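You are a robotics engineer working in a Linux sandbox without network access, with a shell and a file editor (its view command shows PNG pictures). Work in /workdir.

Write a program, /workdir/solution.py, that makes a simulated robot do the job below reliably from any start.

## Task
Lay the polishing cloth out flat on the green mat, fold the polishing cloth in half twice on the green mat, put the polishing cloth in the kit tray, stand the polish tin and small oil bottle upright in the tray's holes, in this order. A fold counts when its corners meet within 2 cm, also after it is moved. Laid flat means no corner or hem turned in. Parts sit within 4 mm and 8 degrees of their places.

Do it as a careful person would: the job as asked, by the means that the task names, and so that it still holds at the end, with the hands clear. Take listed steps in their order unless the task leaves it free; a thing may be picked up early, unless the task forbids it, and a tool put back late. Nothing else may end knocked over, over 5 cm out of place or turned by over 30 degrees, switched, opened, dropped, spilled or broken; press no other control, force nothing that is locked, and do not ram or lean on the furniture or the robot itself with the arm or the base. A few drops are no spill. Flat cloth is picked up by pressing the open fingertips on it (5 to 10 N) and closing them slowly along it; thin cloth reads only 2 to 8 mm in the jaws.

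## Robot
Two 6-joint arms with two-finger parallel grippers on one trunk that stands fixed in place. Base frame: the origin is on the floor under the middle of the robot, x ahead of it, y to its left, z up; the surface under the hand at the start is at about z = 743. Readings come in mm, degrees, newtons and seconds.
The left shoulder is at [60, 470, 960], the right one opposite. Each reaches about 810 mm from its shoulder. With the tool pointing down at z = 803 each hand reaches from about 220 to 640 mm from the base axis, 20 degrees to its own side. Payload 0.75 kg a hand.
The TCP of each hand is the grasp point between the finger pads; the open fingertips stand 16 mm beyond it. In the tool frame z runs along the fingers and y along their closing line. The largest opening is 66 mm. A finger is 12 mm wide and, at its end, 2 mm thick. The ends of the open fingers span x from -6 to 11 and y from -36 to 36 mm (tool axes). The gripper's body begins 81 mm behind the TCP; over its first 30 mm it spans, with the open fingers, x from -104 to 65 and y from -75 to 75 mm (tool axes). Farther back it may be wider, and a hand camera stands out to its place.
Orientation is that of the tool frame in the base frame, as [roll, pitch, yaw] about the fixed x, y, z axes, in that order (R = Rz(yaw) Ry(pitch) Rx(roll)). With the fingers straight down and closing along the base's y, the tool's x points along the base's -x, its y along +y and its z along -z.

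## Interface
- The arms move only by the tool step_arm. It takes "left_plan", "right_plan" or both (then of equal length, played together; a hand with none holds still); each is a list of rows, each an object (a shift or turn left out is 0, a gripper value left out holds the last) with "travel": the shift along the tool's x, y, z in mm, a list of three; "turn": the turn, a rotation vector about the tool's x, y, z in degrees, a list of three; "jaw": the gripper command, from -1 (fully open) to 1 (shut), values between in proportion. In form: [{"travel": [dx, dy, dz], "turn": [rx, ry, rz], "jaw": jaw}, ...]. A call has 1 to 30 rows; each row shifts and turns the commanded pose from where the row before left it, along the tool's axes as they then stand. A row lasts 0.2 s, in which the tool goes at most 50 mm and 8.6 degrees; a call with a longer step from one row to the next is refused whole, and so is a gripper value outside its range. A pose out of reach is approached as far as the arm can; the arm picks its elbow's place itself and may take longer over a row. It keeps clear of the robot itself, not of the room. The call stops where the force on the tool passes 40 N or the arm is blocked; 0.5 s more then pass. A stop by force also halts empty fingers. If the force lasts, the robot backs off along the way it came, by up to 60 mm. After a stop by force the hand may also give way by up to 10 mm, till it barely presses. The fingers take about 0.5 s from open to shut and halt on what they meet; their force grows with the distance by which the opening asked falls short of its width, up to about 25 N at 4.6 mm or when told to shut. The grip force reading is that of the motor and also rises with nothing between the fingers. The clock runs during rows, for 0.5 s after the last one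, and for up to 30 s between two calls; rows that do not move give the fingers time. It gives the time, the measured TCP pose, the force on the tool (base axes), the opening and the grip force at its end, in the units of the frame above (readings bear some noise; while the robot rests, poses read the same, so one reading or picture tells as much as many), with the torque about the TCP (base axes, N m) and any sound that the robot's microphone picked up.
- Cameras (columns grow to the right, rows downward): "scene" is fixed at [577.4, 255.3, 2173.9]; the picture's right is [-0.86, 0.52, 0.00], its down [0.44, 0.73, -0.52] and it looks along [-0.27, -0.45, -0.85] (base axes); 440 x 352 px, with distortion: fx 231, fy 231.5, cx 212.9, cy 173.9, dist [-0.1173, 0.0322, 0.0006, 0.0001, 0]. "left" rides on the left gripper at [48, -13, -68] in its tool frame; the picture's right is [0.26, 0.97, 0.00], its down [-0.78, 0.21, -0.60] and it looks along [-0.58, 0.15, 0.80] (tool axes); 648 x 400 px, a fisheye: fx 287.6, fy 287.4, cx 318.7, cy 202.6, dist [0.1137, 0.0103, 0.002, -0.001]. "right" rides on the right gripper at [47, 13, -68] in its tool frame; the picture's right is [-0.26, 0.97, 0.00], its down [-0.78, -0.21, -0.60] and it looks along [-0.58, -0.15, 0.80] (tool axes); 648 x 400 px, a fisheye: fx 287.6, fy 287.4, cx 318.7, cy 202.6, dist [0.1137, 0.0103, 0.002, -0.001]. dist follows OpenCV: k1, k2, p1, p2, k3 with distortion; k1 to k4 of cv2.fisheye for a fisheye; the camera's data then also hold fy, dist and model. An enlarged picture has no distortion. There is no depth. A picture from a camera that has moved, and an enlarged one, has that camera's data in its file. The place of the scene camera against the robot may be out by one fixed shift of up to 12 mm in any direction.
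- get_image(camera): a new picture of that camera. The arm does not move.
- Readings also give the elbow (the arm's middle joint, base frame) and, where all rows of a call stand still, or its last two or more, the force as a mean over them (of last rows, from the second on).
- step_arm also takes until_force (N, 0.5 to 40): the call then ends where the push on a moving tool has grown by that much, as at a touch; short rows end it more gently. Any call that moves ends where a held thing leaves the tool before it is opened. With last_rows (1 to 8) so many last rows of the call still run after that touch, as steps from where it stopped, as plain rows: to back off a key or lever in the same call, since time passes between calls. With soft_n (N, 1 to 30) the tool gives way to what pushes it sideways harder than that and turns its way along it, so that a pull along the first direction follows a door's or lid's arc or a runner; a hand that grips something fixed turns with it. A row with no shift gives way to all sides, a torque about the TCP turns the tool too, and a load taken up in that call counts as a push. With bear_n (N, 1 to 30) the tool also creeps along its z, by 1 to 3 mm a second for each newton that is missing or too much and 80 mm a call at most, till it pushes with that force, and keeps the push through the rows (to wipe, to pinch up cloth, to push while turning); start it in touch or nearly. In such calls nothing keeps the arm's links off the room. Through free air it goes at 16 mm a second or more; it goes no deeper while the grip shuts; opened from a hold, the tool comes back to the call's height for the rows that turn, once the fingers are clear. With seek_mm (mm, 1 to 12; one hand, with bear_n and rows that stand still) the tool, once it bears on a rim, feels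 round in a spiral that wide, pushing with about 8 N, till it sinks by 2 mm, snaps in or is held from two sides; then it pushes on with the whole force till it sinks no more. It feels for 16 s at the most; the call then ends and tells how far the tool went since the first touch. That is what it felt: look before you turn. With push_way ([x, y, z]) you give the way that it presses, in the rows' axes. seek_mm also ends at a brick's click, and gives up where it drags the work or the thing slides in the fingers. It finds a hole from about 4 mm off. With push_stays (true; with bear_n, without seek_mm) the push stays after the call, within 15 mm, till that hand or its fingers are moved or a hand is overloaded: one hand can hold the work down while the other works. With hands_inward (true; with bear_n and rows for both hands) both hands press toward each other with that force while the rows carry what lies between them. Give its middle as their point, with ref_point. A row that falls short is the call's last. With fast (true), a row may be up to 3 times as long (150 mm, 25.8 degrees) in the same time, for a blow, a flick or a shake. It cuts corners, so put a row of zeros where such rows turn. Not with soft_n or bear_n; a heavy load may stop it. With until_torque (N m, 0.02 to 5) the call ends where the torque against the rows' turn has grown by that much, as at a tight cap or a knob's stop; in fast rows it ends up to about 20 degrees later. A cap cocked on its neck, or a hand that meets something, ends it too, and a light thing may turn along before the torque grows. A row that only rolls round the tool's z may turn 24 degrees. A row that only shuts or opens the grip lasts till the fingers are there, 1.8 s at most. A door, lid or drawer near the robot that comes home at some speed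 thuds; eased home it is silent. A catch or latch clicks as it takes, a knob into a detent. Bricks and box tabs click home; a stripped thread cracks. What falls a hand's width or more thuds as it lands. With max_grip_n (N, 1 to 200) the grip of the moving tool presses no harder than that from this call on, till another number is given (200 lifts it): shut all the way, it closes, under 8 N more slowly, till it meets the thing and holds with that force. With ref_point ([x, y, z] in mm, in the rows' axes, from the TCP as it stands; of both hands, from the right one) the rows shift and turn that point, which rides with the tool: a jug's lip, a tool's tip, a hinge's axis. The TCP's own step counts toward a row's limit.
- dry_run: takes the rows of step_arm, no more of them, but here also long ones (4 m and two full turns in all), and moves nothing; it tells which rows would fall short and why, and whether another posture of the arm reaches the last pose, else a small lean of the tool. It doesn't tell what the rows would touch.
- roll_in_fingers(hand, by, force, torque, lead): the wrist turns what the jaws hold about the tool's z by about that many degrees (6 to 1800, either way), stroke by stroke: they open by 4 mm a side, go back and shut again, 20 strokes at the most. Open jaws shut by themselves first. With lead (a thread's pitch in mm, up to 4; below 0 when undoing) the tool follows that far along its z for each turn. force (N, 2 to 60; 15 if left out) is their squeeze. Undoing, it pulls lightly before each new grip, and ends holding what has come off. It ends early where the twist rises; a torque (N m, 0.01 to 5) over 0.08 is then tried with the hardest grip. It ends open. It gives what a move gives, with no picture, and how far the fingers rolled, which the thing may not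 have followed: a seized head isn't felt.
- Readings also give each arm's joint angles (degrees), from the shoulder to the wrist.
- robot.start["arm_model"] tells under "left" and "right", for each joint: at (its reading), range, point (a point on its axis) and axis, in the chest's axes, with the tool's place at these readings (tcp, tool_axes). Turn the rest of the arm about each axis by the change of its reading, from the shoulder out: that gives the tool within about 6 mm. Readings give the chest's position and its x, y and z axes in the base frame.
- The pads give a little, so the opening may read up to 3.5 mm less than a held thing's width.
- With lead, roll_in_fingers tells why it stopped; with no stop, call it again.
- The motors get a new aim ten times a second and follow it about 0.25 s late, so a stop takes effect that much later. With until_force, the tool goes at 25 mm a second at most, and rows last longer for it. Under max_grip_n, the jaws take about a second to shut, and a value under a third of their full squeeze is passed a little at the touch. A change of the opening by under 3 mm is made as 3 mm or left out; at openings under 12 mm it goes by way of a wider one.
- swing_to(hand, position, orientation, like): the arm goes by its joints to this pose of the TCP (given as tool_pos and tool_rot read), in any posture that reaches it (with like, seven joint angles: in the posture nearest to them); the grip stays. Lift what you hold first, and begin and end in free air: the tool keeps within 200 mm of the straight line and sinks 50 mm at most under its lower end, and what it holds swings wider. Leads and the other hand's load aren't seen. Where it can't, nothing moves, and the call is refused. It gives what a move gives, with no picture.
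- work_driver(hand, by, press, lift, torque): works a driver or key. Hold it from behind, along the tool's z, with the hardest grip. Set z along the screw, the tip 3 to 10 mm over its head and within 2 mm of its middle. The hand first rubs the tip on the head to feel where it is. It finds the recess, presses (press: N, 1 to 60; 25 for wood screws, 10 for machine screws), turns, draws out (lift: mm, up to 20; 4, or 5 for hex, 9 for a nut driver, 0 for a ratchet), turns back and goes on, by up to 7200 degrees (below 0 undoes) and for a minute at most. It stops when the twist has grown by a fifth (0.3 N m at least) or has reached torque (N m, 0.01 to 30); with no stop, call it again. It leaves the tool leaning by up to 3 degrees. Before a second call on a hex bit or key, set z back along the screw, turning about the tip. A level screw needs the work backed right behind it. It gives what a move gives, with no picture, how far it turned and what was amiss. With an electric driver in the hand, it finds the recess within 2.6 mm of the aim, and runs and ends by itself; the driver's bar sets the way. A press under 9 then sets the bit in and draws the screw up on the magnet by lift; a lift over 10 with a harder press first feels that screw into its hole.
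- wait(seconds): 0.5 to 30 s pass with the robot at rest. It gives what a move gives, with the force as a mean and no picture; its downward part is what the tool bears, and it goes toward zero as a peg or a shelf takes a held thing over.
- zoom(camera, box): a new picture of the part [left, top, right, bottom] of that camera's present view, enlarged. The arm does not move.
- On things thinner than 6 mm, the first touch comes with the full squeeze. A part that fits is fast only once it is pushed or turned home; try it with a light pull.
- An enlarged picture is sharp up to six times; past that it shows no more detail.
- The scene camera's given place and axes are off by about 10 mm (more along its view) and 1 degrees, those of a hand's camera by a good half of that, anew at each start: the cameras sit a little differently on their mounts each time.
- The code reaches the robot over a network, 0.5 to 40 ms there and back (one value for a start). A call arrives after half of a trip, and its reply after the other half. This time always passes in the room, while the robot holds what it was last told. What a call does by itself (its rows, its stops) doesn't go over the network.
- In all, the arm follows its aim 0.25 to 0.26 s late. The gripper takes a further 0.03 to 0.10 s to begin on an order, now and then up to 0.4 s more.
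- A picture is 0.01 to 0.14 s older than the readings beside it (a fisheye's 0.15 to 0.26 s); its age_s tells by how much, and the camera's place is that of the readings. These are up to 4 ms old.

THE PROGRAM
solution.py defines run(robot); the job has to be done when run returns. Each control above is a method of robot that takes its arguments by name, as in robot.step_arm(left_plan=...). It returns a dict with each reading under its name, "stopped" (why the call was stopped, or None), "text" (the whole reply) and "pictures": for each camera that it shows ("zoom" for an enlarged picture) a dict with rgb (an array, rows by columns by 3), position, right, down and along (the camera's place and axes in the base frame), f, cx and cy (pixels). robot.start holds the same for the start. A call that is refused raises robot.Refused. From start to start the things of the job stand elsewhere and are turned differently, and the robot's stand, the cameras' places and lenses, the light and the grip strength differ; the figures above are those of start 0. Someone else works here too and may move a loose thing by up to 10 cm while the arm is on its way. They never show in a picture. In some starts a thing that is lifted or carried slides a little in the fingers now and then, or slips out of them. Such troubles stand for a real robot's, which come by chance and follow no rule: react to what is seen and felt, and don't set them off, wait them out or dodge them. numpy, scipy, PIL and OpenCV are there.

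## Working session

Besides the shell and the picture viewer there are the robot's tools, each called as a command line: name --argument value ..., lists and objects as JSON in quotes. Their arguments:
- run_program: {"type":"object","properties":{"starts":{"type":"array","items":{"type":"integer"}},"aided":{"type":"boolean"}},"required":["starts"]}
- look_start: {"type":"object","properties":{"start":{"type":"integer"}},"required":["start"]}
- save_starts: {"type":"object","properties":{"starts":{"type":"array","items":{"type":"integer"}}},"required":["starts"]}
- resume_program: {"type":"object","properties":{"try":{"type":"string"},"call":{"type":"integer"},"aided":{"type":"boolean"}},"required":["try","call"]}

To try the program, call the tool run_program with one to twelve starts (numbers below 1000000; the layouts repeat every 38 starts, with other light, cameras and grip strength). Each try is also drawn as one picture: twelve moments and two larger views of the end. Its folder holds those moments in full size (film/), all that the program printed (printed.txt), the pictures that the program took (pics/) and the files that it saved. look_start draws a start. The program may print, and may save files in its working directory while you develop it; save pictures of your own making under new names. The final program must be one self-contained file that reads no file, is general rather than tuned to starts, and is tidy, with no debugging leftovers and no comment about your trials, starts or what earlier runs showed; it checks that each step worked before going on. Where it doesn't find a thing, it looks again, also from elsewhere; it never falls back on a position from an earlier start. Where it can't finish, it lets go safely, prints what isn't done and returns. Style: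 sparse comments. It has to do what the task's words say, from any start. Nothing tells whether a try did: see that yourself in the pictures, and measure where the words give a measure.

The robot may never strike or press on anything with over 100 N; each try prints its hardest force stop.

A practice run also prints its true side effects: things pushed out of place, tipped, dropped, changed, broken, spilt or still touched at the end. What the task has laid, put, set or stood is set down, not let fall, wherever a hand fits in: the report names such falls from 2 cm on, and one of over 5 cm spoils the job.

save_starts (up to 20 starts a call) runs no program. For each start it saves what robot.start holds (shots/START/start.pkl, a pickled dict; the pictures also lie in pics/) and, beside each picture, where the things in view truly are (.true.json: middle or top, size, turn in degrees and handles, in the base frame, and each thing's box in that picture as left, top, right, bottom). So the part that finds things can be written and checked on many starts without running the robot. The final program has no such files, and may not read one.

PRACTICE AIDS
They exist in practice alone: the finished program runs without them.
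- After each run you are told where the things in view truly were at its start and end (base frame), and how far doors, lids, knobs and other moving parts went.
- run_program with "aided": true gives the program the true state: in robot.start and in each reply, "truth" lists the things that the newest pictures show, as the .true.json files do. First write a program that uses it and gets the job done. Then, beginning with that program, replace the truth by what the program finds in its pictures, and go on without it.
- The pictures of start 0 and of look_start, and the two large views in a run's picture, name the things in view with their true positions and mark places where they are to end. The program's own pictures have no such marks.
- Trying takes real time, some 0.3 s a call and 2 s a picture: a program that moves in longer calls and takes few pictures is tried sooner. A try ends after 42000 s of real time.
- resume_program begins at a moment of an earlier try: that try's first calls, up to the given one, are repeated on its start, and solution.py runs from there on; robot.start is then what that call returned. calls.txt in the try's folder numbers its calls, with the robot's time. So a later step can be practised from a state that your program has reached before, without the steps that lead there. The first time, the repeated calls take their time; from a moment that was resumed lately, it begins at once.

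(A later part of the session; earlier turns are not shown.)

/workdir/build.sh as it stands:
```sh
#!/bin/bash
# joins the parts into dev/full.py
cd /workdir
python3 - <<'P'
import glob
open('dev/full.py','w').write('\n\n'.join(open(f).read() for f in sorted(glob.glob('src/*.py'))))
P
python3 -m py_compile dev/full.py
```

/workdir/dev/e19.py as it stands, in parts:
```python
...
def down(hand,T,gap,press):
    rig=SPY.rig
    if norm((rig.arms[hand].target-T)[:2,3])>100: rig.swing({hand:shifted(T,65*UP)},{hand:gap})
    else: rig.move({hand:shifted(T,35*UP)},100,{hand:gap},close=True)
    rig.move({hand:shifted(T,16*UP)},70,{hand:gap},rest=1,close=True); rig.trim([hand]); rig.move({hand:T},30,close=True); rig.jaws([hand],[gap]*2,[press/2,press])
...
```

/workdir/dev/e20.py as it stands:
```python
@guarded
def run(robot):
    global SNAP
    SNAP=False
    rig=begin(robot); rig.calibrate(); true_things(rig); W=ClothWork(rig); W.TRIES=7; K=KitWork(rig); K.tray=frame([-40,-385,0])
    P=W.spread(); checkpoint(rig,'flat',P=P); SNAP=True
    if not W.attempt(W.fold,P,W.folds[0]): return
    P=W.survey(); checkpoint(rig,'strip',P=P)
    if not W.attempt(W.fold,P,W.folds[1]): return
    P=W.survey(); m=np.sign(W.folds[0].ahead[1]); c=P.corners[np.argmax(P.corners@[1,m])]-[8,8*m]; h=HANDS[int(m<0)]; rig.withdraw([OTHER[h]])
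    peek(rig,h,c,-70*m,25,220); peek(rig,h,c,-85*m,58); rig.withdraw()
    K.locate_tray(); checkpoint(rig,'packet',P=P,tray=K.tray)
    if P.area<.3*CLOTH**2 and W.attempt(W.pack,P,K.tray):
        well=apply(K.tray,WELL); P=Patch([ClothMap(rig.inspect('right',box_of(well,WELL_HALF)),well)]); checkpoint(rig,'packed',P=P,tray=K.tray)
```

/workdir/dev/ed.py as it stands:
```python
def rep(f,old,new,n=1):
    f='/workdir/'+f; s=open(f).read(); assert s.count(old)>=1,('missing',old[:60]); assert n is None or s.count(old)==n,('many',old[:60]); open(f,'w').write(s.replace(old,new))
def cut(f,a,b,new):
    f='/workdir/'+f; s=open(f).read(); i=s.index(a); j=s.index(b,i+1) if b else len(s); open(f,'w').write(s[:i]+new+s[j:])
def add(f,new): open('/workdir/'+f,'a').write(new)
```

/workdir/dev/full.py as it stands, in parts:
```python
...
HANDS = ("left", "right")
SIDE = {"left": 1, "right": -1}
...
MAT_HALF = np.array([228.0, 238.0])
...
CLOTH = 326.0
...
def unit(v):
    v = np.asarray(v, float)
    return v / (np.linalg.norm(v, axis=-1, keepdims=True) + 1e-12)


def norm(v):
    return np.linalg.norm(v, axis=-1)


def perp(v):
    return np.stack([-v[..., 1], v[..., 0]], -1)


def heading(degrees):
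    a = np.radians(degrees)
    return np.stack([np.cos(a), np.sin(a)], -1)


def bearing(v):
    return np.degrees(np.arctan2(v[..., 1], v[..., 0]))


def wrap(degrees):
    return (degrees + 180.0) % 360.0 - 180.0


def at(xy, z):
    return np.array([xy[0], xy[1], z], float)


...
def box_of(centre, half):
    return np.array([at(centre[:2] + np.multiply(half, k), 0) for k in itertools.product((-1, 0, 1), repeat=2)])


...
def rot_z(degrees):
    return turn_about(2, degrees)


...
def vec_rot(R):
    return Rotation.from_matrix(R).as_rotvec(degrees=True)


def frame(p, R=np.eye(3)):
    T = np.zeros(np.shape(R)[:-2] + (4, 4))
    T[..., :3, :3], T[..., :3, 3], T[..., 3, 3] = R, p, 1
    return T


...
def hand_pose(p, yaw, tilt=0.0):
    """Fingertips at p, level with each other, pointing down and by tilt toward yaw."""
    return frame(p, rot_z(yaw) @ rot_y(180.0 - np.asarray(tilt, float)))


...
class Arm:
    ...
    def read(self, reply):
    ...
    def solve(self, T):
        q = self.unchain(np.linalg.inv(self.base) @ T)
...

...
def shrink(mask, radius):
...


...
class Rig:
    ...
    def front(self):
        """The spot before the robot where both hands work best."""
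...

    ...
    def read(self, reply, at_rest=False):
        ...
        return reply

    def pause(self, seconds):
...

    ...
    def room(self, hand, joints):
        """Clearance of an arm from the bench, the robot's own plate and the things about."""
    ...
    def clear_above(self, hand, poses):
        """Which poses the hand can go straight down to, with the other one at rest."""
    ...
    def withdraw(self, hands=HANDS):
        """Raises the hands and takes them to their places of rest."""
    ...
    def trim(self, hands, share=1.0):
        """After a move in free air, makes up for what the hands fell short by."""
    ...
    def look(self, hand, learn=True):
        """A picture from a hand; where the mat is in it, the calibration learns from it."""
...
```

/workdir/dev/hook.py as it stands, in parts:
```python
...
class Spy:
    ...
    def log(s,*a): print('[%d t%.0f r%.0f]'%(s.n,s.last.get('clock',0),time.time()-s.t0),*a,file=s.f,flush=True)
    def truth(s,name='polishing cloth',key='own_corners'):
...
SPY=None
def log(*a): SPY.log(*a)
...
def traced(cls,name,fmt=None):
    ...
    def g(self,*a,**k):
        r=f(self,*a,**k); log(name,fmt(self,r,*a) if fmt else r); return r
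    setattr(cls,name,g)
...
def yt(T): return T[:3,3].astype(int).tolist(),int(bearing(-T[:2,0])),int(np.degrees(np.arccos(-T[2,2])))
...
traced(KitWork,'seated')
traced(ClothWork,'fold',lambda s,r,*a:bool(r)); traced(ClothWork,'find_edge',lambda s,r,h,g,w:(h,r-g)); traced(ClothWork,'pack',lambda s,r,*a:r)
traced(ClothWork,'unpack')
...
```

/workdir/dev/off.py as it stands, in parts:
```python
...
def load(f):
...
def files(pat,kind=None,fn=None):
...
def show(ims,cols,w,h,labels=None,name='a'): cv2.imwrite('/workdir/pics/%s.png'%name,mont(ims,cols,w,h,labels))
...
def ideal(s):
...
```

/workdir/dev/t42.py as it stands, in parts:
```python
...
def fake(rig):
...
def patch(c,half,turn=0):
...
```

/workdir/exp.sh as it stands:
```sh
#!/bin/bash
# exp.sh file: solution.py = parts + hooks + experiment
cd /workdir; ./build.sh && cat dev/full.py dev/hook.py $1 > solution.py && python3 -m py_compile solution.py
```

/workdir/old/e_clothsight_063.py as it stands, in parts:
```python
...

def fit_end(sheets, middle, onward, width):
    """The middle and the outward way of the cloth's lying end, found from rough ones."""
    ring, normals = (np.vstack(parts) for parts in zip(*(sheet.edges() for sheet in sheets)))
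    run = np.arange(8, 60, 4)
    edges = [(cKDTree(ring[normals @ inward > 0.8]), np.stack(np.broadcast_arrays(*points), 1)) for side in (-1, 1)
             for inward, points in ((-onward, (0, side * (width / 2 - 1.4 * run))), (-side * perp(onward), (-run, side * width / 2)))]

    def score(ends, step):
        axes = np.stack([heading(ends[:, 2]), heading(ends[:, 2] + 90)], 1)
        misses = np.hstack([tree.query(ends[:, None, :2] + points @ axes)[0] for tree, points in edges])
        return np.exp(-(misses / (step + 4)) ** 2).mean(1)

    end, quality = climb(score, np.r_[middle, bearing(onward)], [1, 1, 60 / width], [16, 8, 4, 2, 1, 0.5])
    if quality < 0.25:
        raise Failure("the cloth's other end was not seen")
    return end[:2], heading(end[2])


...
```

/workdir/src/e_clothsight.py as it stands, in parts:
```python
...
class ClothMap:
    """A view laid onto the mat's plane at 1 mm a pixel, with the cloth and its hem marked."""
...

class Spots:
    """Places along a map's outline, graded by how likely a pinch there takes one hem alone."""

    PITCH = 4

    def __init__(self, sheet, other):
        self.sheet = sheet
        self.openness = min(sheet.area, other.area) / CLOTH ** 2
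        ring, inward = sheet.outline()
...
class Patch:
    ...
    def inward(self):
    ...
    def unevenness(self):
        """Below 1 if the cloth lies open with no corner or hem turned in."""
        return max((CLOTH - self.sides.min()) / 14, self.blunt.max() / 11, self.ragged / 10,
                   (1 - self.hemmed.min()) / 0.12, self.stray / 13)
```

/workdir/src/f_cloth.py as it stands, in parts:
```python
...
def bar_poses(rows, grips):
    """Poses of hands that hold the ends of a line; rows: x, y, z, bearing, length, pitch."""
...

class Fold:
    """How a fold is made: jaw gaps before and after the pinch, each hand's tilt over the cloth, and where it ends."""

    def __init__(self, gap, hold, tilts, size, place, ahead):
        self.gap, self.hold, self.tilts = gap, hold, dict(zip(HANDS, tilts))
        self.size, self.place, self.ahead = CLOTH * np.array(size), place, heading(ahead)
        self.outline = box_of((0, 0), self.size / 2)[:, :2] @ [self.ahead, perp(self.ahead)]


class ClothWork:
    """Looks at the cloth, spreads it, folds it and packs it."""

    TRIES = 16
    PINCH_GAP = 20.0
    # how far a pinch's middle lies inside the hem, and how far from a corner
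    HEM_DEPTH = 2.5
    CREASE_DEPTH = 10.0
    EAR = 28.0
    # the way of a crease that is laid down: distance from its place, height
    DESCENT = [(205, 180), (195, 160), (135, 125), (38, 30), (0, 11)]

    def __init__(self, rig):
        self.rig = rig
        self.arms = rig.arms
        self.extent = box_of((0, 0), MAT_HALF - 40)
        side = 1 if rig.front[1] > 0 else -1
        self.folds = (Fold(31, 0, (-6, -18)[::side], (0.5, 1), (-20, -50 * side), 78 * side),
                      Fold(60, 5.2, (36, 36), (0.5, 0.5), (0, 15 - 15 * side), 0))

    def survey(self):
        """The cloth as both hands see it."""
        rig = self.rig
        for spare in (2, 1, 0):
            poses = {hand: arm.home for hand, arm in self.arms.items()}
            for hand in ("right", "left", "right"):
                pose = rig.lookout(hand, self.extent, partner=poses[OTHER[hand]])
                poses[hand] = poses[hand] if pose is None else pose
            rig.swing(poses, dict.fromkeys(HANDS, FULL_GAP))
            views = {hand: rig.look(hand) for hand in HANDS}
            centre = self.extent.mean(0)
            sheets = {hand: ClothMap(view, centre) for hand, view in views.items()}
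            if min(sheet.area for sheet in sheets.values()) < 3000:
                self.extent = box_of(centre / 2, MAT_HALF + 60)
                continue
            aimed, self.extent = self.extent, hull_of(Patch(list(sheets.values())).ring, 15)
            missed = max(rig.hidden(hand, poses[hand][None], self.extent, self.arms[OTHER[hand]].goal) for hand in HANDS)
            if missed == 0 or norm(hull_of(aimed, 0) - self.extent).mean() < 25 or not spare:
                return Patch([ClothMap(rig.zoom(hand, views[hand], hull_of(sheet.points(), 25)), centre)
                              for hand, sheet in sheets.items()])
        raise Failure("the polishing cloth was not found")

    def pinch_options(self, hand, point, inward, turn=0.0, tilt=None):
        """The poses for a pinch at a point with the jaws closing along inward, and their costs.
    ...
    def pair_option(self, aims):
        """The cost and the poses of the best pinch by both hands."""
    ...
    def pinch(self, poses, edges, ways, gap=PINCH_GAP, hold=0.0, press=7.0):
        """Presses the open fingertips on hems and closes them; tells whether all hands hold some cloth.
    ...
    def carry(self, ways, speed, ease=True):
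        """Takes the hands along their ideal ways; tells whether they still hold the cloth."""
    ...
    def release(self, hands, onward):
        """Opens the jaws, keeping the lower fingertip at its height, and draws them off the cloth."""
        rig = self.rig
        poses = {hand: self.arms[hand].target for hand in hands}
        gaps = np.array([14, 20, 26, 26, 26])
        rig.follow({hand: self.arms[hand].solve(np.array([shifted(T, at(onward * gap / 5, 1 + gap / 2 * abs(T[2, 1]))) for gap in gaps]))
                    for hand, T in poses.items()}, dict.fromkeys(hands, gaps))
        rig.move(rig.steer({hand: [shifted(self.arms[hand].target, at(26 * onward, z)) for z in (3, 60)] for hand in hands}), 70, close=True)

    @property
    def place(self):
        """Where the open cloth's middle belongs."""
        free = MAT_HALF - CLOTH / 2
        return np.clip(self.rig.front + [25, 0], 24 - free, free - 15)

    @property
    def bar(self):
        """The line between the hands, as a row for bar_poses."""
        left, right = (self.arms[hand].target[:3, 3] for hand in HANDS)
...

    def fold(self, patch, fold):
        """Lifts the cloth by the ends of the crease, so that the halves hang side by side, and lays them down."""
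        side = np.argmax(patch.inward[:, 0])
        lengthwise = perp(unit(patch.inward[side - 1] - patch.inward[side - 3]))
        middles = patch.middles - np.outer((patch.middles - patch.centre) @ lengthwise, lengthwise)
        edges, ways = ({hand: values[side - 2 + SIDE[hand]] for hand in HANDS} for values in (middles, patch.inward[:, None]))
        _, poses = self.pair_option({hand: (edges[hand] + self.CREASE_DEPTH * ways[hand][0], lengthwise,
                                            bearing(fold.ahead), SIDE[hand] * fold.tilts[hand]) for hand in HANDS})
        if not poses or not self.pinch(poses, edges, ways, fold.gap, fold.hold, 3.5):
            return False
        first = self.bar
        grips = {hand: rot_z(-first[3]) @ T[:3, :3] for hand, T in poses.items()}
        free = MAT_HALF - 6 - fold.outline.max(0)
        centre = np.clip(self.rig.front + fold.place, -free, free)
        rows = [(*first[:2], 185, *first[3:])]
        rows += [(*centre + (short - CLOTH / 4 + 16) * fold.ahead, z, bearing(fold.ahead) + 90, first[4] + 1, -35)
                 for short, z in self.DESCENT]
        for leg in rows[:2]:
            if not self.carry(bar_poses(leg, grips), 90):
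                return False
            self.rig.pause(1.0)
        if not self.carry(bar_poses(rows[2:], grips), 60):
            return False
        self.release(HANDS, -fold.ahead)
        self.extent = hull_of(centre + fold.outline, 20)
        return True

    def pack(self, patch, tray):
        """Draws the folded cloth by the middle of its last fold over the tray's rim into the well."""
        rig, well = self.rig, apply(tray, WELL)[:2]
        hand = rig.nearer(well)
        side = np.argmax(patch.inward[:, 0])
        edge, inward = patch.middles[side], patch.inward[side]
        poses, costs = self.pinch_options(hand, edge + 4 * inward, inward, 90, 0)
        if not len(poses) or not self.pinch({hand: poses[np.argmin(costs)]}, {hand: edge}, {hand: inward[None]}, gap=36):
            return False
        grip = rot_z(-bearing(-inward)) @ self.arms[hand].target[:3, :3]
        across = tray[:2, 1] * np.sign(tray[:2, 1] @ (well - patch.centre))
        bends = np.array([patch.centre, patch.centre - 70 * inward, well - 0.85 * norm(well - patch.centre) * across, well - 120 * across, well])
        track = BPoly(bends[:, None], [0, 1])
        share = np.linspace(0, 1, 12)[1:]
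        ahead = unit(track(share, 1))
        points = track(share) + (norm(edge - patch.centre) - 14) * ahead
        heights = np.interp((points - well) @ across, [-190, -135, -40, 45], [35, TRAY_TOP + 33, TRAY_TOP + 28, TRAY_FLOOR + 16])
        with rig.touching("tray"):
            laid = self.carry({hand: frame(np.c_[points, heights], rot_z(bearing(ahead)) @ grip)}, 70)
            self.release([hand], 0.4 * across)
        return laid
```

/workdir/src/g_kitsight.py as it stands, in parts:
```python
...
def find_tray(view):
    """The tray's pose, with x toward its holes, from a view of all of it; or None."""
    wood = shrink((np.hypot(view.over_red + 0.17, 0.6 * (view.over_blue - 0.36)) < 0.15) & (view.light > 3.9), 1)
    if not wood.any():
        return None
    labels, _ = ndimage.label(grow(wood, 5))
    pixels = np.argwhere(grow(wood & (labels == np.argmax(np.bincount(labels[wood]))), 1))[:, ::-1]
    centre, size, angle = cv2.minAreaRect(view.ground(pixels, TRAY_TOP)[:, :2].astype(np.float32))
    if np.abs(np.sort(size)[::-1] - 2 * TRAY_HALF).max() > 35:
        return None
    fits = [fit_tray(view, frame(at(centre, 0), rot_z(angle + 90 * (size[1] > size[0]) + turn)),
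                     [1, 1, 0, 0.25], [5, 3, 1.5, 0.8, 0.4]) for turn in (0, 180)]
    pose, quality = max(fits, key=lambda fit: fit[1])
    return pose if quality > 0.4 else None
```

```bash
cd /workdir/dev; ls ../runs | cut -c1-3 | uniq -c | awk '{printf "%s:%s ",$2,$1}'; echo; python3 sp.py '039*,040*' | sed 's/^\([0-9]*:\).*> \(p22[^>]*fold[^>]*> p22[^>]*fold[^>]*>\)/\1 \2/' | sed 's/\[[0-9 ]*\] b \[[0-9 ]*\] r[0-9]* s[0-9]* a[0-9.]* \[[0-9 ]*\]//g' | cut -c1-170; python3 t43.py '040*' 'CHECKPOINT strip' 125 125 1.2 4
```

```text
004:1 005:4 006:3 007:6 008:12 009:9 010:1 011:1 012:1 013:10 014:1 015:1 016:1 017:1 018:1 019:1 020:1 021:1 022:1 023:1 024:12 025:4 026:3 027:10 028:1 029:8 030:8 031:1 032:1 033:1 034:1 035:8 036:1 037:1 038:6 039:8 040:8 041:1 042:1 043:1 044:1 045:1 046:1 047:1 048:1 049:1 050:1 051:1 052:1 053:8 054:1 055:1 056:1 057:1 058:1 059:1 060:1 061:1 062:1 063:1 064:1 065:1 066:1 067:1 068:12 069:1 070:1 071:12 
0: <34 a0.24> p11[1.8 4.8] lay132/145 <76 a0.53> p11[2.0 2.0] lay192/249 <108 a0.98 u2.1> STOP127  joint 2 at its end (1 is at the shoulder); short  STOP138  joint 2 at i
10: <34 a0.27> p12[1.9 1.6] lay296/310 <76 a0.98 u0.5> p22[1.5 1.6] fold <146   MIS [15, 9]> STOP147  the arm would meet the robot's body; short by 13. devmod.Failure: an
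11: <34 a0.28> p12[2.2 1.6] lay264/266 <79 a0.98 u0.8> p22[1.6 1.6] fold <125   MIS [23, 17]> STOP126  the arm would meet the other arm; short by 9.0 mm STOP127 refused s
20: <34 a0.21> p12[1.6 2.0] lay284/309 <75 a0.98 u0.5> p22[1.6 2.0] fold <124   MIS [16, 22]> STOP125  the arm would meet the other arm; short by 29.0 m STOP125 refused s
21: <38 a0.24> p11[1.8 1.8] lay140/154 <69 a0.54> p11[1.9 1.4] lay216/232 <95 a1.00 u0.6> p22[1.8 1.2] fold <143   MIS [8, 16]> lifts_stack STOP166  joint 2 at its end (1
26: <38 a0.27> p21[1.8 1.6] lay296/297 <82 a0.98 u0.7> p22[1.3 1.0] fold <139   MIS [7, 11]> foldFAIL <148   MIS [7, 11]> p22[2.1 1.0] lay296/328 <191 a1.00 u0.7> p22[1.5
28: <34 a0.27> p12[1.2 1.2] lay192/256 <84 a0.96 u2.2> STOP103  joint 2 at its end (1 is at the shoulder); short  STOP115  joint 2 at its end (1 is at the shoulder); shor
3: <38 a0.21> p12[1.1 1.8] lay264/296 <80 a0.98 u0.6> p22[1.3 1.3] fold <152   MIS [19, 7]> STOP153  the arm would meet the other arm; short by 3.0 mm STOP153 refused swi
0: <34 a0.24> p11[1.8 4.6] lay132/158 <63 a0.56> p21[1.5 1.5] lay228/227 <90 a0.90> p22[2.2 1.5] lay296/272 <124 a1.01 u1.1> p22[1.8 2.0] fold <159   MIS [8, 17]> lifts_s
10: <34 a0.27> p12[1.5 1.9] lay296/282 <58 a0.98 u0.5> p22[1.6 1.8] fold <107   MIS [8, 5]> lifts_stack p22[1.8 2.2] fold <145   MIS 24> p1[66.0 7.2] pack <173   MIS 24> 
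11: <34 a0.28> p12[1.6 1.9] lay260/240 <64 a0.97 u2.3> p22[1.9 1.6] lay292/260 <86 a1.00 u0.6> p22[1.9 1.6] fold <121   MIS [19, 27]> lifts_stackFAIL lifts_stackFAIL lift
20: <34 a0.21> p12[2.0 1.2] lay284/290 <72 a0.99 u0.5> p22[1.6 2.0] fold <109   MIS [15, 4]> lifts_stack p22[1.6 2.0] fold <149   MIS 33> p1[65.5 2.7] pack <172   MIS 33>
21: <38 a0.24> p11[1.7 1.8] lay136/149 <65 a0.53> p22[1.8 1.8] lay212/238 <100 a0.99 u2.7> p11[1.8 1.7] lay260/267 <123 a1.01 u0.4> p22[1.7 1.7] lay272/273 <145 a1.00 u0.
26: <38 a0.27> p21[1.6 2.0] lay272/245 <67 a0.99 u1.4> p21[1.6 1.6] lay260/260 <94 a1.00 u1.0> p22[1.6 1.6] fold <129   MIS [7, 13]> lifts_stackFAIL lifts_stack p22[2.2 2
28: <34 a0.28> p11[2.4 1.2] lay192/199 <72 a0.69> p21[1.6 1.6] lay272/276 <113 a0.99 u1.0> p22[1.6 1.6] fold <148   MIS [6, 23]> lifts_stack p22[1.6 2.4] fold <187   MIS 
3: <38 a0.21> p11[1.8 1.5] lay260/294 <64 a0.98 u0.6> p22[1.5 1.8] fold <99   MIS [24, 18]> lifts_stackFAIL lifts_stack p22[2.0 2.0] fold <158   MIS 24> p1[66.0 2.0] pack
10
```

View /workdir/pics/a.png

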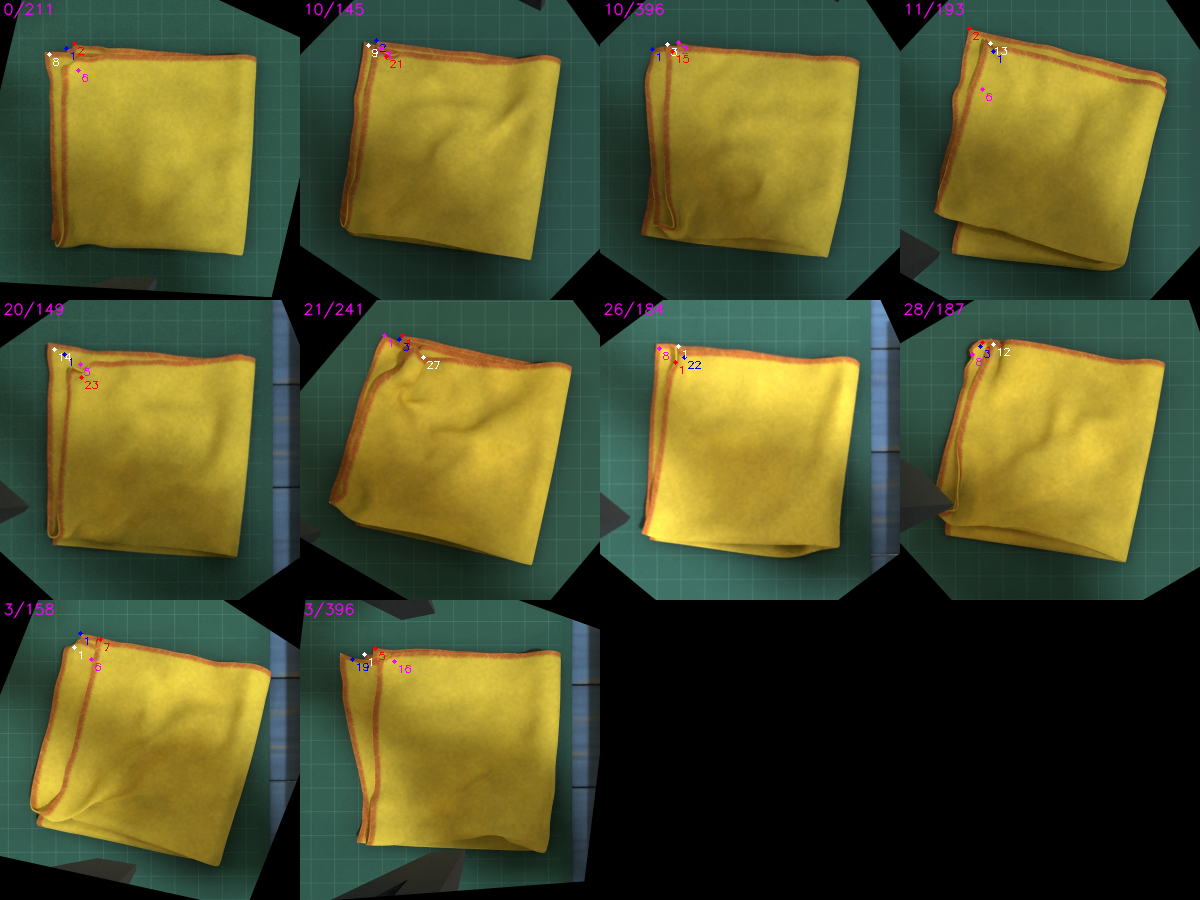

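```bash
cd /workdir/dev; grep -n -A14 "TRIES = " ../old/f_cloth_cornerfold.py; for d in ../runs/071*; do echo -n "$(basename $d | cut -c10-): "; sed '/CHECKPOINT flat/q' $d/log.txt | grep -E "find_edge|pinch" | sed 's/.*find_edge.*/f/; s/.*pinch.*/|/' | tr -d '\n'; echo -n "  "; done; python3 t43.py '071*' 'lay_out \((True|False), 2[0-9][0-9]' 180 180 0.85 5
```

```text
14:    TRIES = 16
15-    PINCH_GAP = 24.0
16-    PRESS = 7.0
17-    # how far a pinch's middle lies inside the hem, and how far from a corner or a crease
18-    HEM_DEPTH = 4.5
19-    EAR = 28.0
20-    CREASE_EAR = 14.0
21-    STACK_ROLL = 5.0
22-    # where the two creases are to lie, from the spot before the robot
23-    CREASES = np.array([-100.0, -175.0])
24-    # the way of a hem that is folded over: distance short of the other hem, height, pitch
25-    ARC = [(158, 165, 0), (135, 135, 5), (90, 92, 12), (50, 50, 20), (24, 26, 25)]
26-
27-    def __init__(self, rig):
28-        self.rig = rig
0: fff|ffff|  10: fff|  11: fff|  13: fff|  14: ffff|  20: fff|  21: fff|fff|  26: ff|  3: fff|  7: fff|  8: fffff|  9: ffff|fff|ff|fff|ff|ff|ff|  16
```

View /workdir/pics/a.png

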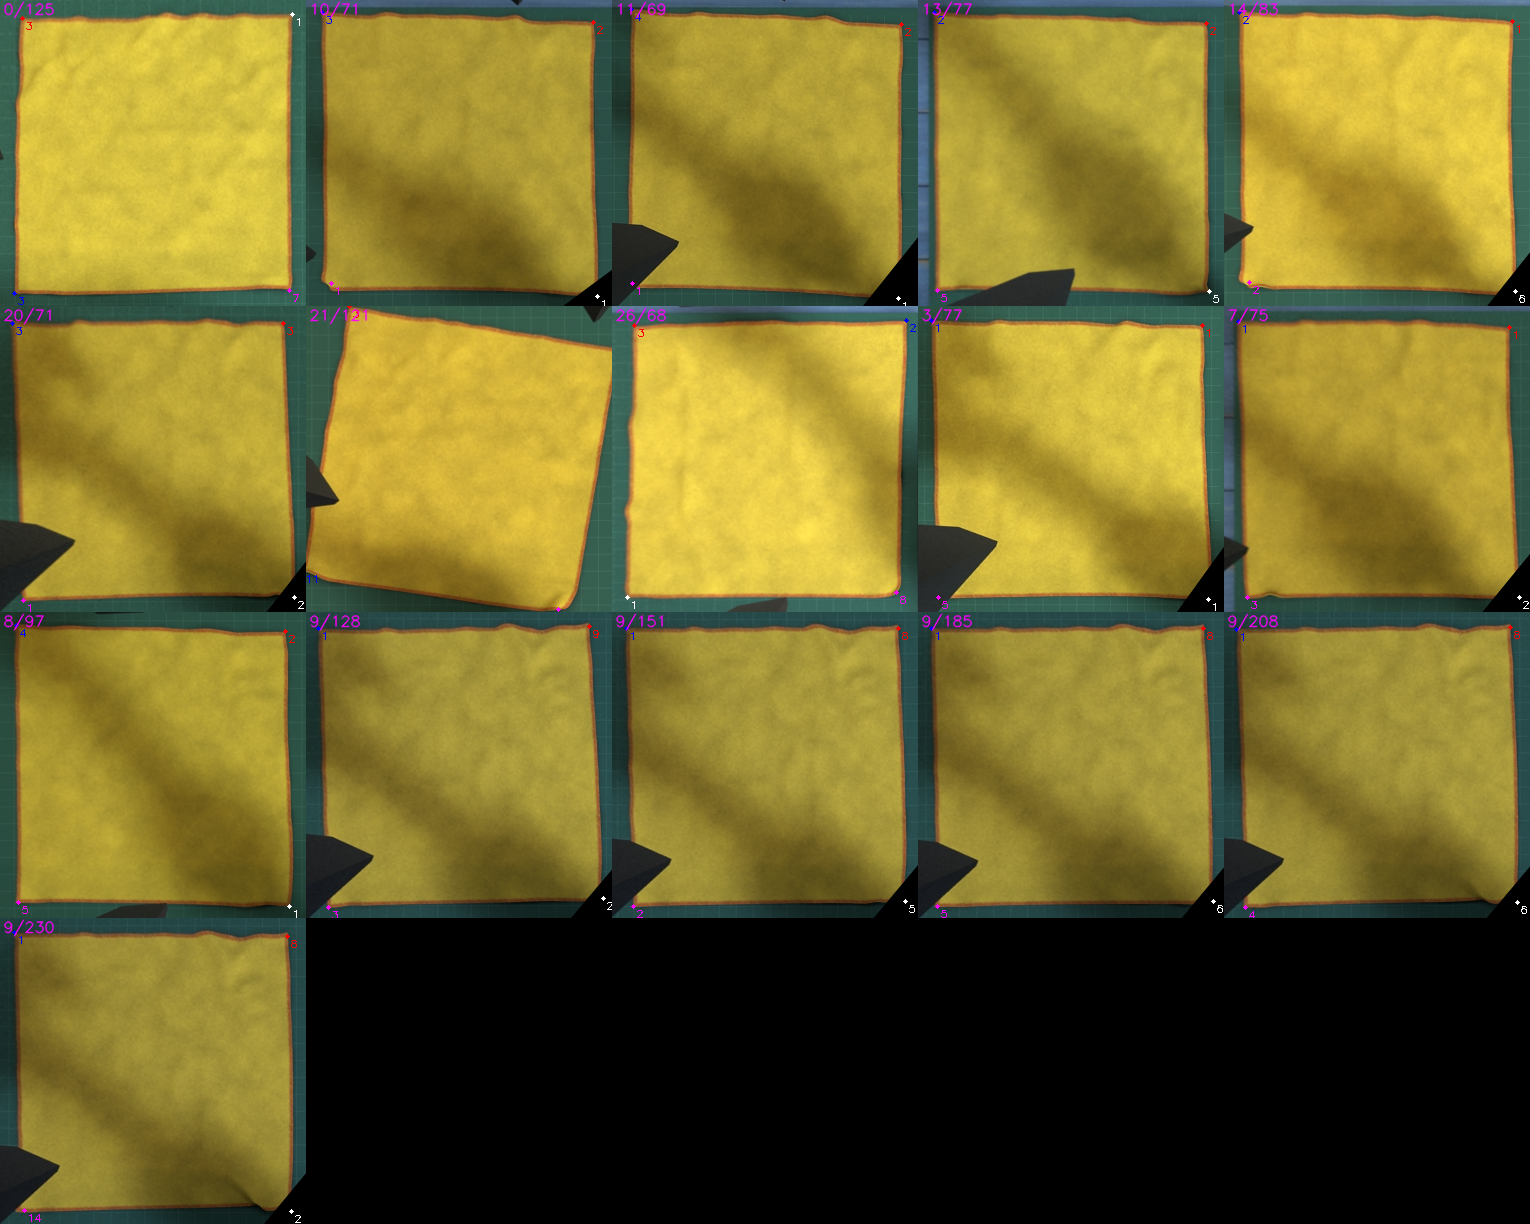

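```bash
cd /workdir/dev; grep "patch" ../runs/071_start9/log.txt | tail -5 | cut -c1-150; cp ../src/f_cloth.py ../old/f_cloth_071.py; cat > q.py <<'E'
from ed import *
f='src/f_cloth.py'
cut(f,'class Fold:','class ClothWork','')
cut(f,'        side = 1 if rig.front','    def survey','''        self.side = 1 if rig.front[1] > 0 else -1

''')
rep(f,'''    # the way of a crease''','''    # the way of a hem that is folded over: distance short of the other hem, height, pitch
    ARC = [(158, 165, 0), (135, 135, -5), (90, 92, -10), (50, 50, -10), (24, 26, -10)]
    # the way of a crease''')
rep(f,"CREASE_DEPTH = 10.0","CREASE_DEPTH = 13.0")
rep(f,"np.clip(self.rig.front + [25, 0], 24 - free, free - 15)","np.clip(self.rig.front - [15, 0], 10 - free, free - 10)")
cut(f,'    def fold(self','    def pack','''    def fold_over(self, patch):
        """Takes the two far corners and lays them on the near ones."""
        rig = self.rig
        side = np.argmin(patch.inward[:, 0])
        onward = patch.inward[side]
        ways = {hand: np.array([onward, SIDE[hand] * perp(onward)]) for hand in HANDS}
        corners = dict(zip(HANDS, patch.corners[[side - 3, side]]))
        _, poses = self.pair_option({hand: (corners[hand] + [self.HEM_DEPTH, self.EAR] @ ways[hand], onward) for hand in HANDS})
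        if not poses or not self.pinch(poses, corners, ways):
            return False
        first = self.bar
        grips = {hand: rot_z(-first[3]) @ T[:3, :3] for hand, T in poses.items()}
        aside = (first[:2] - np.mean(list(corners.values()), 0)) @ perp(onward)
        end = np.clip(rig.front - [110, 35 * self.side], [15, 178] - MAT_HALF, MAT_HALF - 178)
        if not self.carry(bar_poses([end[0] + 153, end[1], 232, 90, first[4] - 1, 0], grips), 100):
            return False
        onward = heading(180)
        for stage in (self.ARC[:3], self.ARC[3:]):
            end, onward = fit_end([ClothMap(rig.look(hand), end) for hand in HANDS], end, onward, patch.sides[side - 2])
            rows = [(*end + aside * perp(onward) - short * onward, z, bearing(onward) - 90, first[4] - 1, pitch)
                    for short, z, pitch in stage]
            if not self.carry(bar_poses(rows, grips), 90):
                return False
        rig.trim(HANDS)
        if not self.carry(bar_poses([*rows[-1][:2] + 12 * onward, 9, *rows[-1][3:]], grips), 40, False):
            return False
        self.release(HANDS, 0.4 * onward)
        self.extent = box_of(end - CLOTH / 4 * onward, [CLOTH / 4 + 20, CLOTH / 2 + 20])
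        return True

    def fold_hanging(self, patch):
        """Lifts the cloth by the ends of the crease, so that the halves hang side by side, and lays them down."""
        side = np.argmax(self.side * patch.inward[:, 1])
        lengthwise = perp(unit(patch.inward[side - 1] - patch.inward[side - 3]))
        edges, ways = ({hand: values[side - 2 + SIDE[hand]] for hand in HANDS} for values in (patch.middles, patch.inward[:, None]))
        _, poses = self.pair_option({hand: (edges[hand] + self.CREASE_DEPTH * ways[hand][0], lengthwise, -90 * self.side,
                                            self.side * 24 + SIDE[hand] * 12) for hand in HANDS})
        if not poses or not self.pinch(poses, edges, ways, 60, 5.2, 3.5):
            return False
        first = self.bar
        grips = {hand: rot_z(-first[3]) @ T[:3, :3] for hand, T in poses.items()}
        centre = self.rig.front + [0, 15 - 15 * self.side]
        rows = [(centre[0] + short - CLOTH / 4 + 16, centre[1], z, 90, first[4] + 1, -35) for short, z in self.DESCENT]
        for row in ((*first[:2], 185, *first[3:]), rows[0]):
            if not self.carry(bar_poses(row, grips), 90):
                return False
            self.rig.pause(1.0)
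        if not self.carry(bar_poses(rows[1:], grips), 60):
            return False
        self.release(HANDS, heading(180))
        self.extent = box_of(centre, [CLOTH / 4 + 20] * 2)
        return True

''')
s=open('/workdir/old/e_clothsight_063.py').read(); s=s[s.index('def fit_end'):s.index('class Spots')]
rep('src/e_clothsight.py','class Spots:',s+'class Spots:')
rep('dev/hook.py',"traced(ClothWork,'fold',lambda s,r,*a:bool(r));","[traced(ClothWork,n,lambda s,r,*a:bool(r)) for n in('fold_over','fold_hanging')];")
rep('dev/hook.py',"log(name,fmt(","log('fold' if name[:4]=='fold' else name,fmt(")
add('dev/hook.py','''_fe=fit_end
def fit_end(S,m,o,w):
    r=_fe(S,m,o,w); T=SPY.truth()
    if T is not None: T=T[np.argsort(T[:,2])[:2]]; log('fit_end',r[0]-m,'true',T[:,:2].mean(0)-r[0],'%.1f'%(wrap(2*(bearing(T[0]-T[1])+90-bearing(r[1])))/2))
    return r
''')
rep('dev/e20.py','W.fold,P,W.folds[0]','W.fold_over,P'); rep('dev/e20.py','W.fold,P,W.folds[1]','W.fold_hanging,P'); rep('dev/e20.py','np.sign(W.folds[0].ahead[1])','W.side')
E
python3 q.py; ../build.sh; cat > t54.py <<'E'
# dry test of lay-out, folds and pack: t54.py dx,turn ...
from t42 import *
for s in (7,10,1,26,21,2,3,0,25,18):
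    o=[]
    for spec in sys.argv[1:]:
        dx,turn=eval(spec)
        rig=ideal(s); W=ClothWork(fake(rig)); r=[]; _p,_r,_s=W.pinch,W.release,rig.steer; rig.pause=lambda s:None
        W.pinch=lambda P,*a,**k:(r.append('T'+','.join('%d/%d'%(yt(T)[0],np.degrees(np.arcsin(-T[2,0])).round()) for T in P.values())),_p(P,*a,**k))[1]
        def steer(ways):
            out=_s(ways); e=[int(norm(vec_rot(np.reshape(ways[h],(-1,4,4))[-1,:3,:3].T@out[h][-1,:3,:3]))) for h in out]
            if len(e)>1 and max(e)>8: r.append(','.join(map(str,e)))
            return out
        rig.steer=steer
        W.find_edge=lambda h,g,w:g; rig.look=lambda *a,**k:None; full.ClothMap=lambda *a:None; full.fit_end=lambda S,m,o,w:(m,o)
        try:
            r.append('ok' if W.fold_over(patch(W.place+[dx,0],[163,163],turn)) else 'NO'); rig.withdraw()
            r.append('ok' if W.fold_hanging(patch(W.extent.mean(0)[:2]+[dx,0],[80,165],turn)) else 'NO'); rig.withdraw()
            r.append('ok' if W.pack(patch(W.extent.mean(0)[:2]+[dx,0],[85,81],turn),frame([-40,-385,0])) else 'NO'); rig.withdraw()
        except Failure as e: r.append(str(e)[:12])
        o.append(' '.join(map(str,r)))
    print('%2d'%s,rig.mat[:2].astype(int),'\n             '.join(o))
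E
python3 t54.py 0,0
```

```text
[128 t198 r600] patch u1.25 [326. 322. 325. 327.] b [14.  2.  2.  1.] r12 s8 a1.00 [ 97. 100. 100.  98.] [[176, 138, 1], [178, -180, 9], [-142, -197, 
[151 t245 r753] patch u1.34 [326. 324. 326. 324.] b [10.  1.  2.  1.] r13 s7 a1.00 [ 97. 100. 100.  98.] [[177, 128, 1], [177, -192, 8], [-144, -201, 
[185 t301 r930] patch u1.33 [328. 325. 326. 328.] b [11.  1.  2.  1.] r13 s8 a1.01 [ 97. 100. 100.  98.] [[177, 131, 1], [177, -189, 8], [-145, -201, 
[208 t352 r1053] patch u1.15 [324. 325. 327. 325.] b [3. 1. 2. 1.] r12 s7 a1.00 [ 97. 100. 100.  98.] [[175, 133, 1], [177, -189, 8], [-147, -197, 6],
[230 t398 r1160] patch u1.19 [322. 326. 328. 324.] b [13.  2.  2.  4.] r10 s8 a1.00 [ 99. 100. 100.  95.] [[179, 131, 1], [175, -190, 8], [-149, -194,
 7 [393 -69] T-79/18,79/12 ok T0/36,0/12 0,28 6,24 23,20 ok T90/0 ok
10 [393 -19] T-89/18,89/18 ok T0/36,0/12 0,28 6,24 23,20 ok T90/0 ok
 1 [393  81] T-89/12,79/18 ok T0/12,0/36 28,0 24,0 21,28 ok T90/0 ok
26 [393 131] T-90/0,79/30 ok T0/12,0/36 21,0 24,0 21,28 ok T90/0 ok
21 [443 -69] T-89/18,79/12 ok T0/36,0/12 0,28 6,24 23,20 ok T90/0 ok
 2 [443  31] T-89/18,89/18 ok T0/12,0/36 28,0 24,0 21,28 ok T90/0 ok
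 3 [443 131] T-90/0,79/30 ok T0/12,0/36 21,0 24,0 21,28 ok T90/0 ok
 0 [493 -19] T-79/24,79/24 ok T0/36,0/12 0,28 6,24 23,20 ok T90/0 ok
25 [493  81] T-79/24,79/30 5,10 10,10 ok T0/12,0/36 28,0 24,0 21,28 ok T90/0 ok
18 [543 -69] NO NO T90/0 ok
```

```bash
cd /workdir/dev; cat > q.py <<'E'
from t42 import *
rig=ideal(18); W=ClothWork(rig); print(W.place+rig.mat[:2],rig.things)
for h in HANDS:
  a=rig.arms[h]; p=W.place+[160,135*SIDE[h]]
  for skew in (10,20,30):
    for tilt in (30,36,42,48):
        T=hand_pose(at(p,4),-SIDE[h]*(90-skew),tilt); q=a.solve(T); print(h,skew,tilt,q.round(),int(rig.room(h,q)),rig.clear_above(h,T))
E
python3 q.py
```

```text
[488.  -4.] {'polish tin': (array([-22., 349.]), array([27.5, 27.5]), 25.0), 'small oil bottle': (array([ 16., 277.]), array([16., 16.]), 72.0), 'tray': (array([ -40., -385.]), array([155., 116.]), 27)}
left 10 30 [ 22.  81.  11.  26.  72. -62.] -5 False
left 10 36 [ 21.  82.  11.  33.  69. -66.] -9 False
left 10 42 [ 19.  75.  29.  42.  60. -77.] -16 False
left 10 48 [ 18.  74.  35.  52.  57. -86.] -22 False
left 20 30 [ 23.  74.  26.  25.  61. -55.] -1 False
left 20 36 [ 22.  69.  39.  34.  52. -64.] -12 False
left 20 42 [ 21.  67.  46.  45.  46. -75.] -22 False
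left 20 48 [ 19.  66.  51.  56.  44. -87.] -31 False
left 30 30 [ 25.  68.  39.  22.  50. -46.] 3 False
left 30 36 [ 24.  64.  49.  32.  41. -56.] -7 False
left 30 42 [ 23.  62.  56.  45.  35. -69.] -18 False
left 30 48 [ 22.  61.  61.  61.  32. -85.] -29 False
right 10 30 [ 22.  81.  11.  27.  73. -63.] 29 False
right 10 36 [ 20.  77.  21.  34.  66. -70.] 25 False
right 10 42 [ 19.  74.  32.  43.  60. -79.] 20 False
right 10 48 [ 17.  73.  37.  52.  57. -88.] 11 False
right 20 30 [ 23.  72.  30.  25.  59. -57.] 28 False
right 20 36 [ 21.  68.  41.  35.  51. -66.] 25 False
right 20 42 [ 20.  66.  48.  45.  46. -77.] 20 True
right 20 48 [ 19.  65.  53.  57.  44. -88.] 11 True
right 30 30 [ 24.  66.  41.  23.  50. -47.] 28 True
right 30 36 [ 23.  63.  51.  33.  41. -57.] 25 True
right 30 42 [ 22.  61.  57.  46.  35. -71.] 20 True
right 30 48 [ 21.  61.  62.  62.  32. -87.] 11 True
```

```bash
cd /workdir/dev; cat > q.py <<'E'
from ed import *
f='src/f_cloth.py'
cut(f,'''    @property
    def place(self)''','''    @property
    def bar''','''    def best_place(self):
        """The place on the mat for the open cloth's middle from which the hands best take its far corners."""
        free, wanted = MAT_HALF - CLOTH / 2 - 8, self.rig.front - [15, 0]

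        def cost(place):
            options = [self.pinch_options(hand, place + [CLOTH / 2 + slack, SIDE[hand] * (CLOTH / 2 - self.EAR)], heading(180))
                       for hand in HANDS for slack in (-4, 8)]
            return norm(place - wanted) / 100 + sum(costs.min(initial=5) for _, costs in options)

        return min(np.clip(wanted, -free, free) + np.outer(np.arange(0, 90, 15), [0, -self.side]), key=cost)

''')
rep(f,'''else -1

''','''else -1
        self.place = self.best_place()

''')
rep('src/e_clothsight.py','self.ragged / 10','self.ragged / 14')
E
python3 q.py; ../build.sh; sed -i 's/^for s in (7,10,1,26,21,2,3,0,25,18)/for s in eval(os.environ.get("S","7,10,1,26,21,2,3,0,25,18"))/; s/rig.mat\[:2\].astype(int),/rig.mat[:2].astype(int),(W.place+rig.mat[:2]).astype(int),/' t54.py; S="[s for s in range(38) if ideal(s)]" python3 t54.py 4,2 | sed 's/ [0-9]*,[0-9]*//g; s/ok T[^ ]* ok T[^ ]* ok/OK/' | paste - - | cut -c1-150
```

```text
 0 [493 -19] [436   0] T-77/24,71/23 OK	 1 [393  81] [415  14] T-87/12,81/24 OK
 2 [443  31] [415   0] T-77/12,81/24 OK	 3 [443 131] [415  64] T-88/0,71/29 OK
 4 [493 -19] [436   0] T-77/24,71/23 OK	 5 [493 -19] [436   0] T-77/24,71/23 OK
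 6 [443 131] [415  64] T-88/0,71/29 OK	 7 [393 -69] [415  -2] T-77/12,81/24 OK
 8 [443  31] [415   0] T-77/12,81/24 OK	 9 [443  31] [415   0] T-77/12,81/24 OK
10 [393 -19] [415   0] T-77/12,81/24 OK	11 [393  31] [415   0] T-77/12,81/24 OK
12 [443  31] [415   0] T-77/12,81/24 OK	13 [393 -69] [415  -2] T-77/12,81/24 OK
14 [393 -19] [415   0] T-77/12,81/24 OK	15 [393  31] [415   0] T-77/12,81/24 OK
16 [443  31] [415   0] T-77/12,81/24 OK	17 [393  81] [415  14] T-87/12,81/24 OK
18 [543 -69] [486 -77] NO NO T92/0 ok	19 [393  81] [415  14] T-87/12,81/24 OK
20 [443  81] [415  14] T-87/12,81/24 OK	21 [443 -69] [415  -2] T-77/12,81/24 OK
22 [393 -19] [415   0] T-77/12,81/24 OK	23 [393 -19] [415   0] T-77/12,81/24 OK
24 [393 -19] [415   0] T-77/12,81/24 OK	25 [493  81] [436  29] T-87/18,71/29 OK
26 [393 131] [415  64] T-88/0,71/29 OK	27 [443  31] [415   0] T-77/12,81/24 OK
28 [443 -19] [415   0] T-77/12,81/24 OK	30 [393  81] [415  14] T-87/12,81/24 OK
31 [393  81] [415  14] T-87/12,81/24 OK	32 [443 -69] [415  -2] T-77/12,81/24 OK
33 [493 -19] [436   0] T-77/24,71/23 OK	34 [493 -19] [436   0] T-77/24,71/23 OK
35 [443 -69] [415  -2] T-77/12,81/24 OK	36 [443  81] [415  14] T-87/12,81/24 OK
37 [443 -19] [415   0] T-77/12,81/24 OK	
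```

```bash
cd /workdir/dev; grep -h " tray " ../runs/071_start{7,13,21}/log.txt | cut -c1-80; cat > q.py <<'E'
from off import *
ims=[];lab=[]
for s in (7,13):
    for f in files('071_start%d'%s,'zoom','locate_tray')[:2]:
        v=load(f); im=v.rgb[...,::-1].copy()
        wood = shrink((np.hypot(v.over_red + 0.17, 0.6 * (v.over_blue - 0.36)) < 0.15) & (v.light > 3.9), 1)
        im[wood&~shrink(wood,1)]=(255,0,255); ims.append(im); lab.append(v.name); print(v.cast)
show(ims,4,330,330,lab)
E
python3 q.py
```

```text
[157 t230 r585] tray [ -40.9 -383.7] 179.8 q0.24
[157 t230 r585] tray [ -40.1 -384.1] -0.1 q0.37
[161 t234 r589] tray [ -38.1 -384.3] -179.7 q0.20
[161 t234 r589] tray [ -39.6 -384.6] -0.1 q0.40
    raise Failure("the kit tray was not found")
devmod.Failure: the kit tray was not found
[158 t229 r646] tray [ -41.  -384.4] 179.9 q0.22
[158 t229 r646] tray [ -40.2 -384.4] 0.2 q0.36
[162 t233 r650] tray [ -37.9 -384.8] -179.8 q0.19
[162 t233 r650] tray [ -39.6 -385.1] 0.0 q0.39
    raise Failure("the kit tray was not found")
devmod.Failure: the kit tray was not found
[203 t304 r881] tray [ -39.1 -386.4] 0.4 q0.44
[203 t304 r882] tray [ -40.2 -387.1] -180.0 q0.19
[ 0.03 -0.14]
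[ 0.03 -0.14]
[ 0.09 -0.21]
[ 0.08 -0.21]
```

View /workdir/pics/a.png

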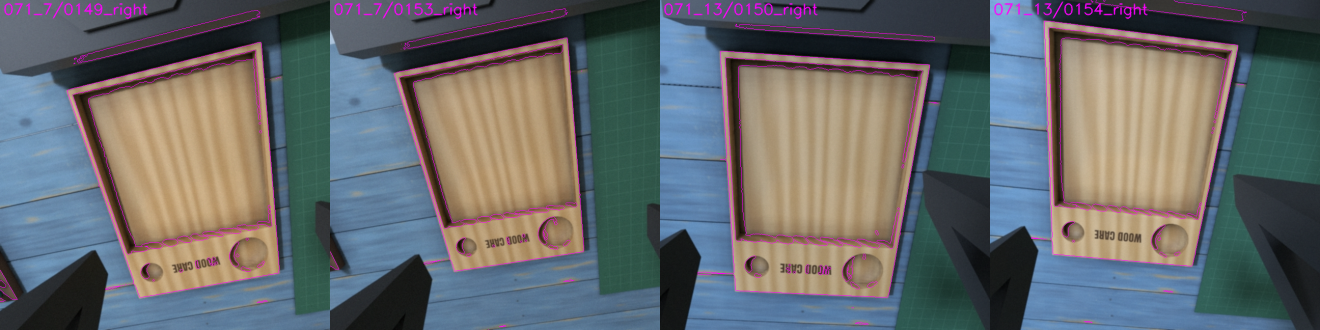

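```bash
cd /workdir; sed -i 's/return pose if quality > 0.4 else None/return pose if quality > 0.25 else None/' src/g_kitsight.py; ./exp.sh dev/e20.py
```

```text
(no output)
```

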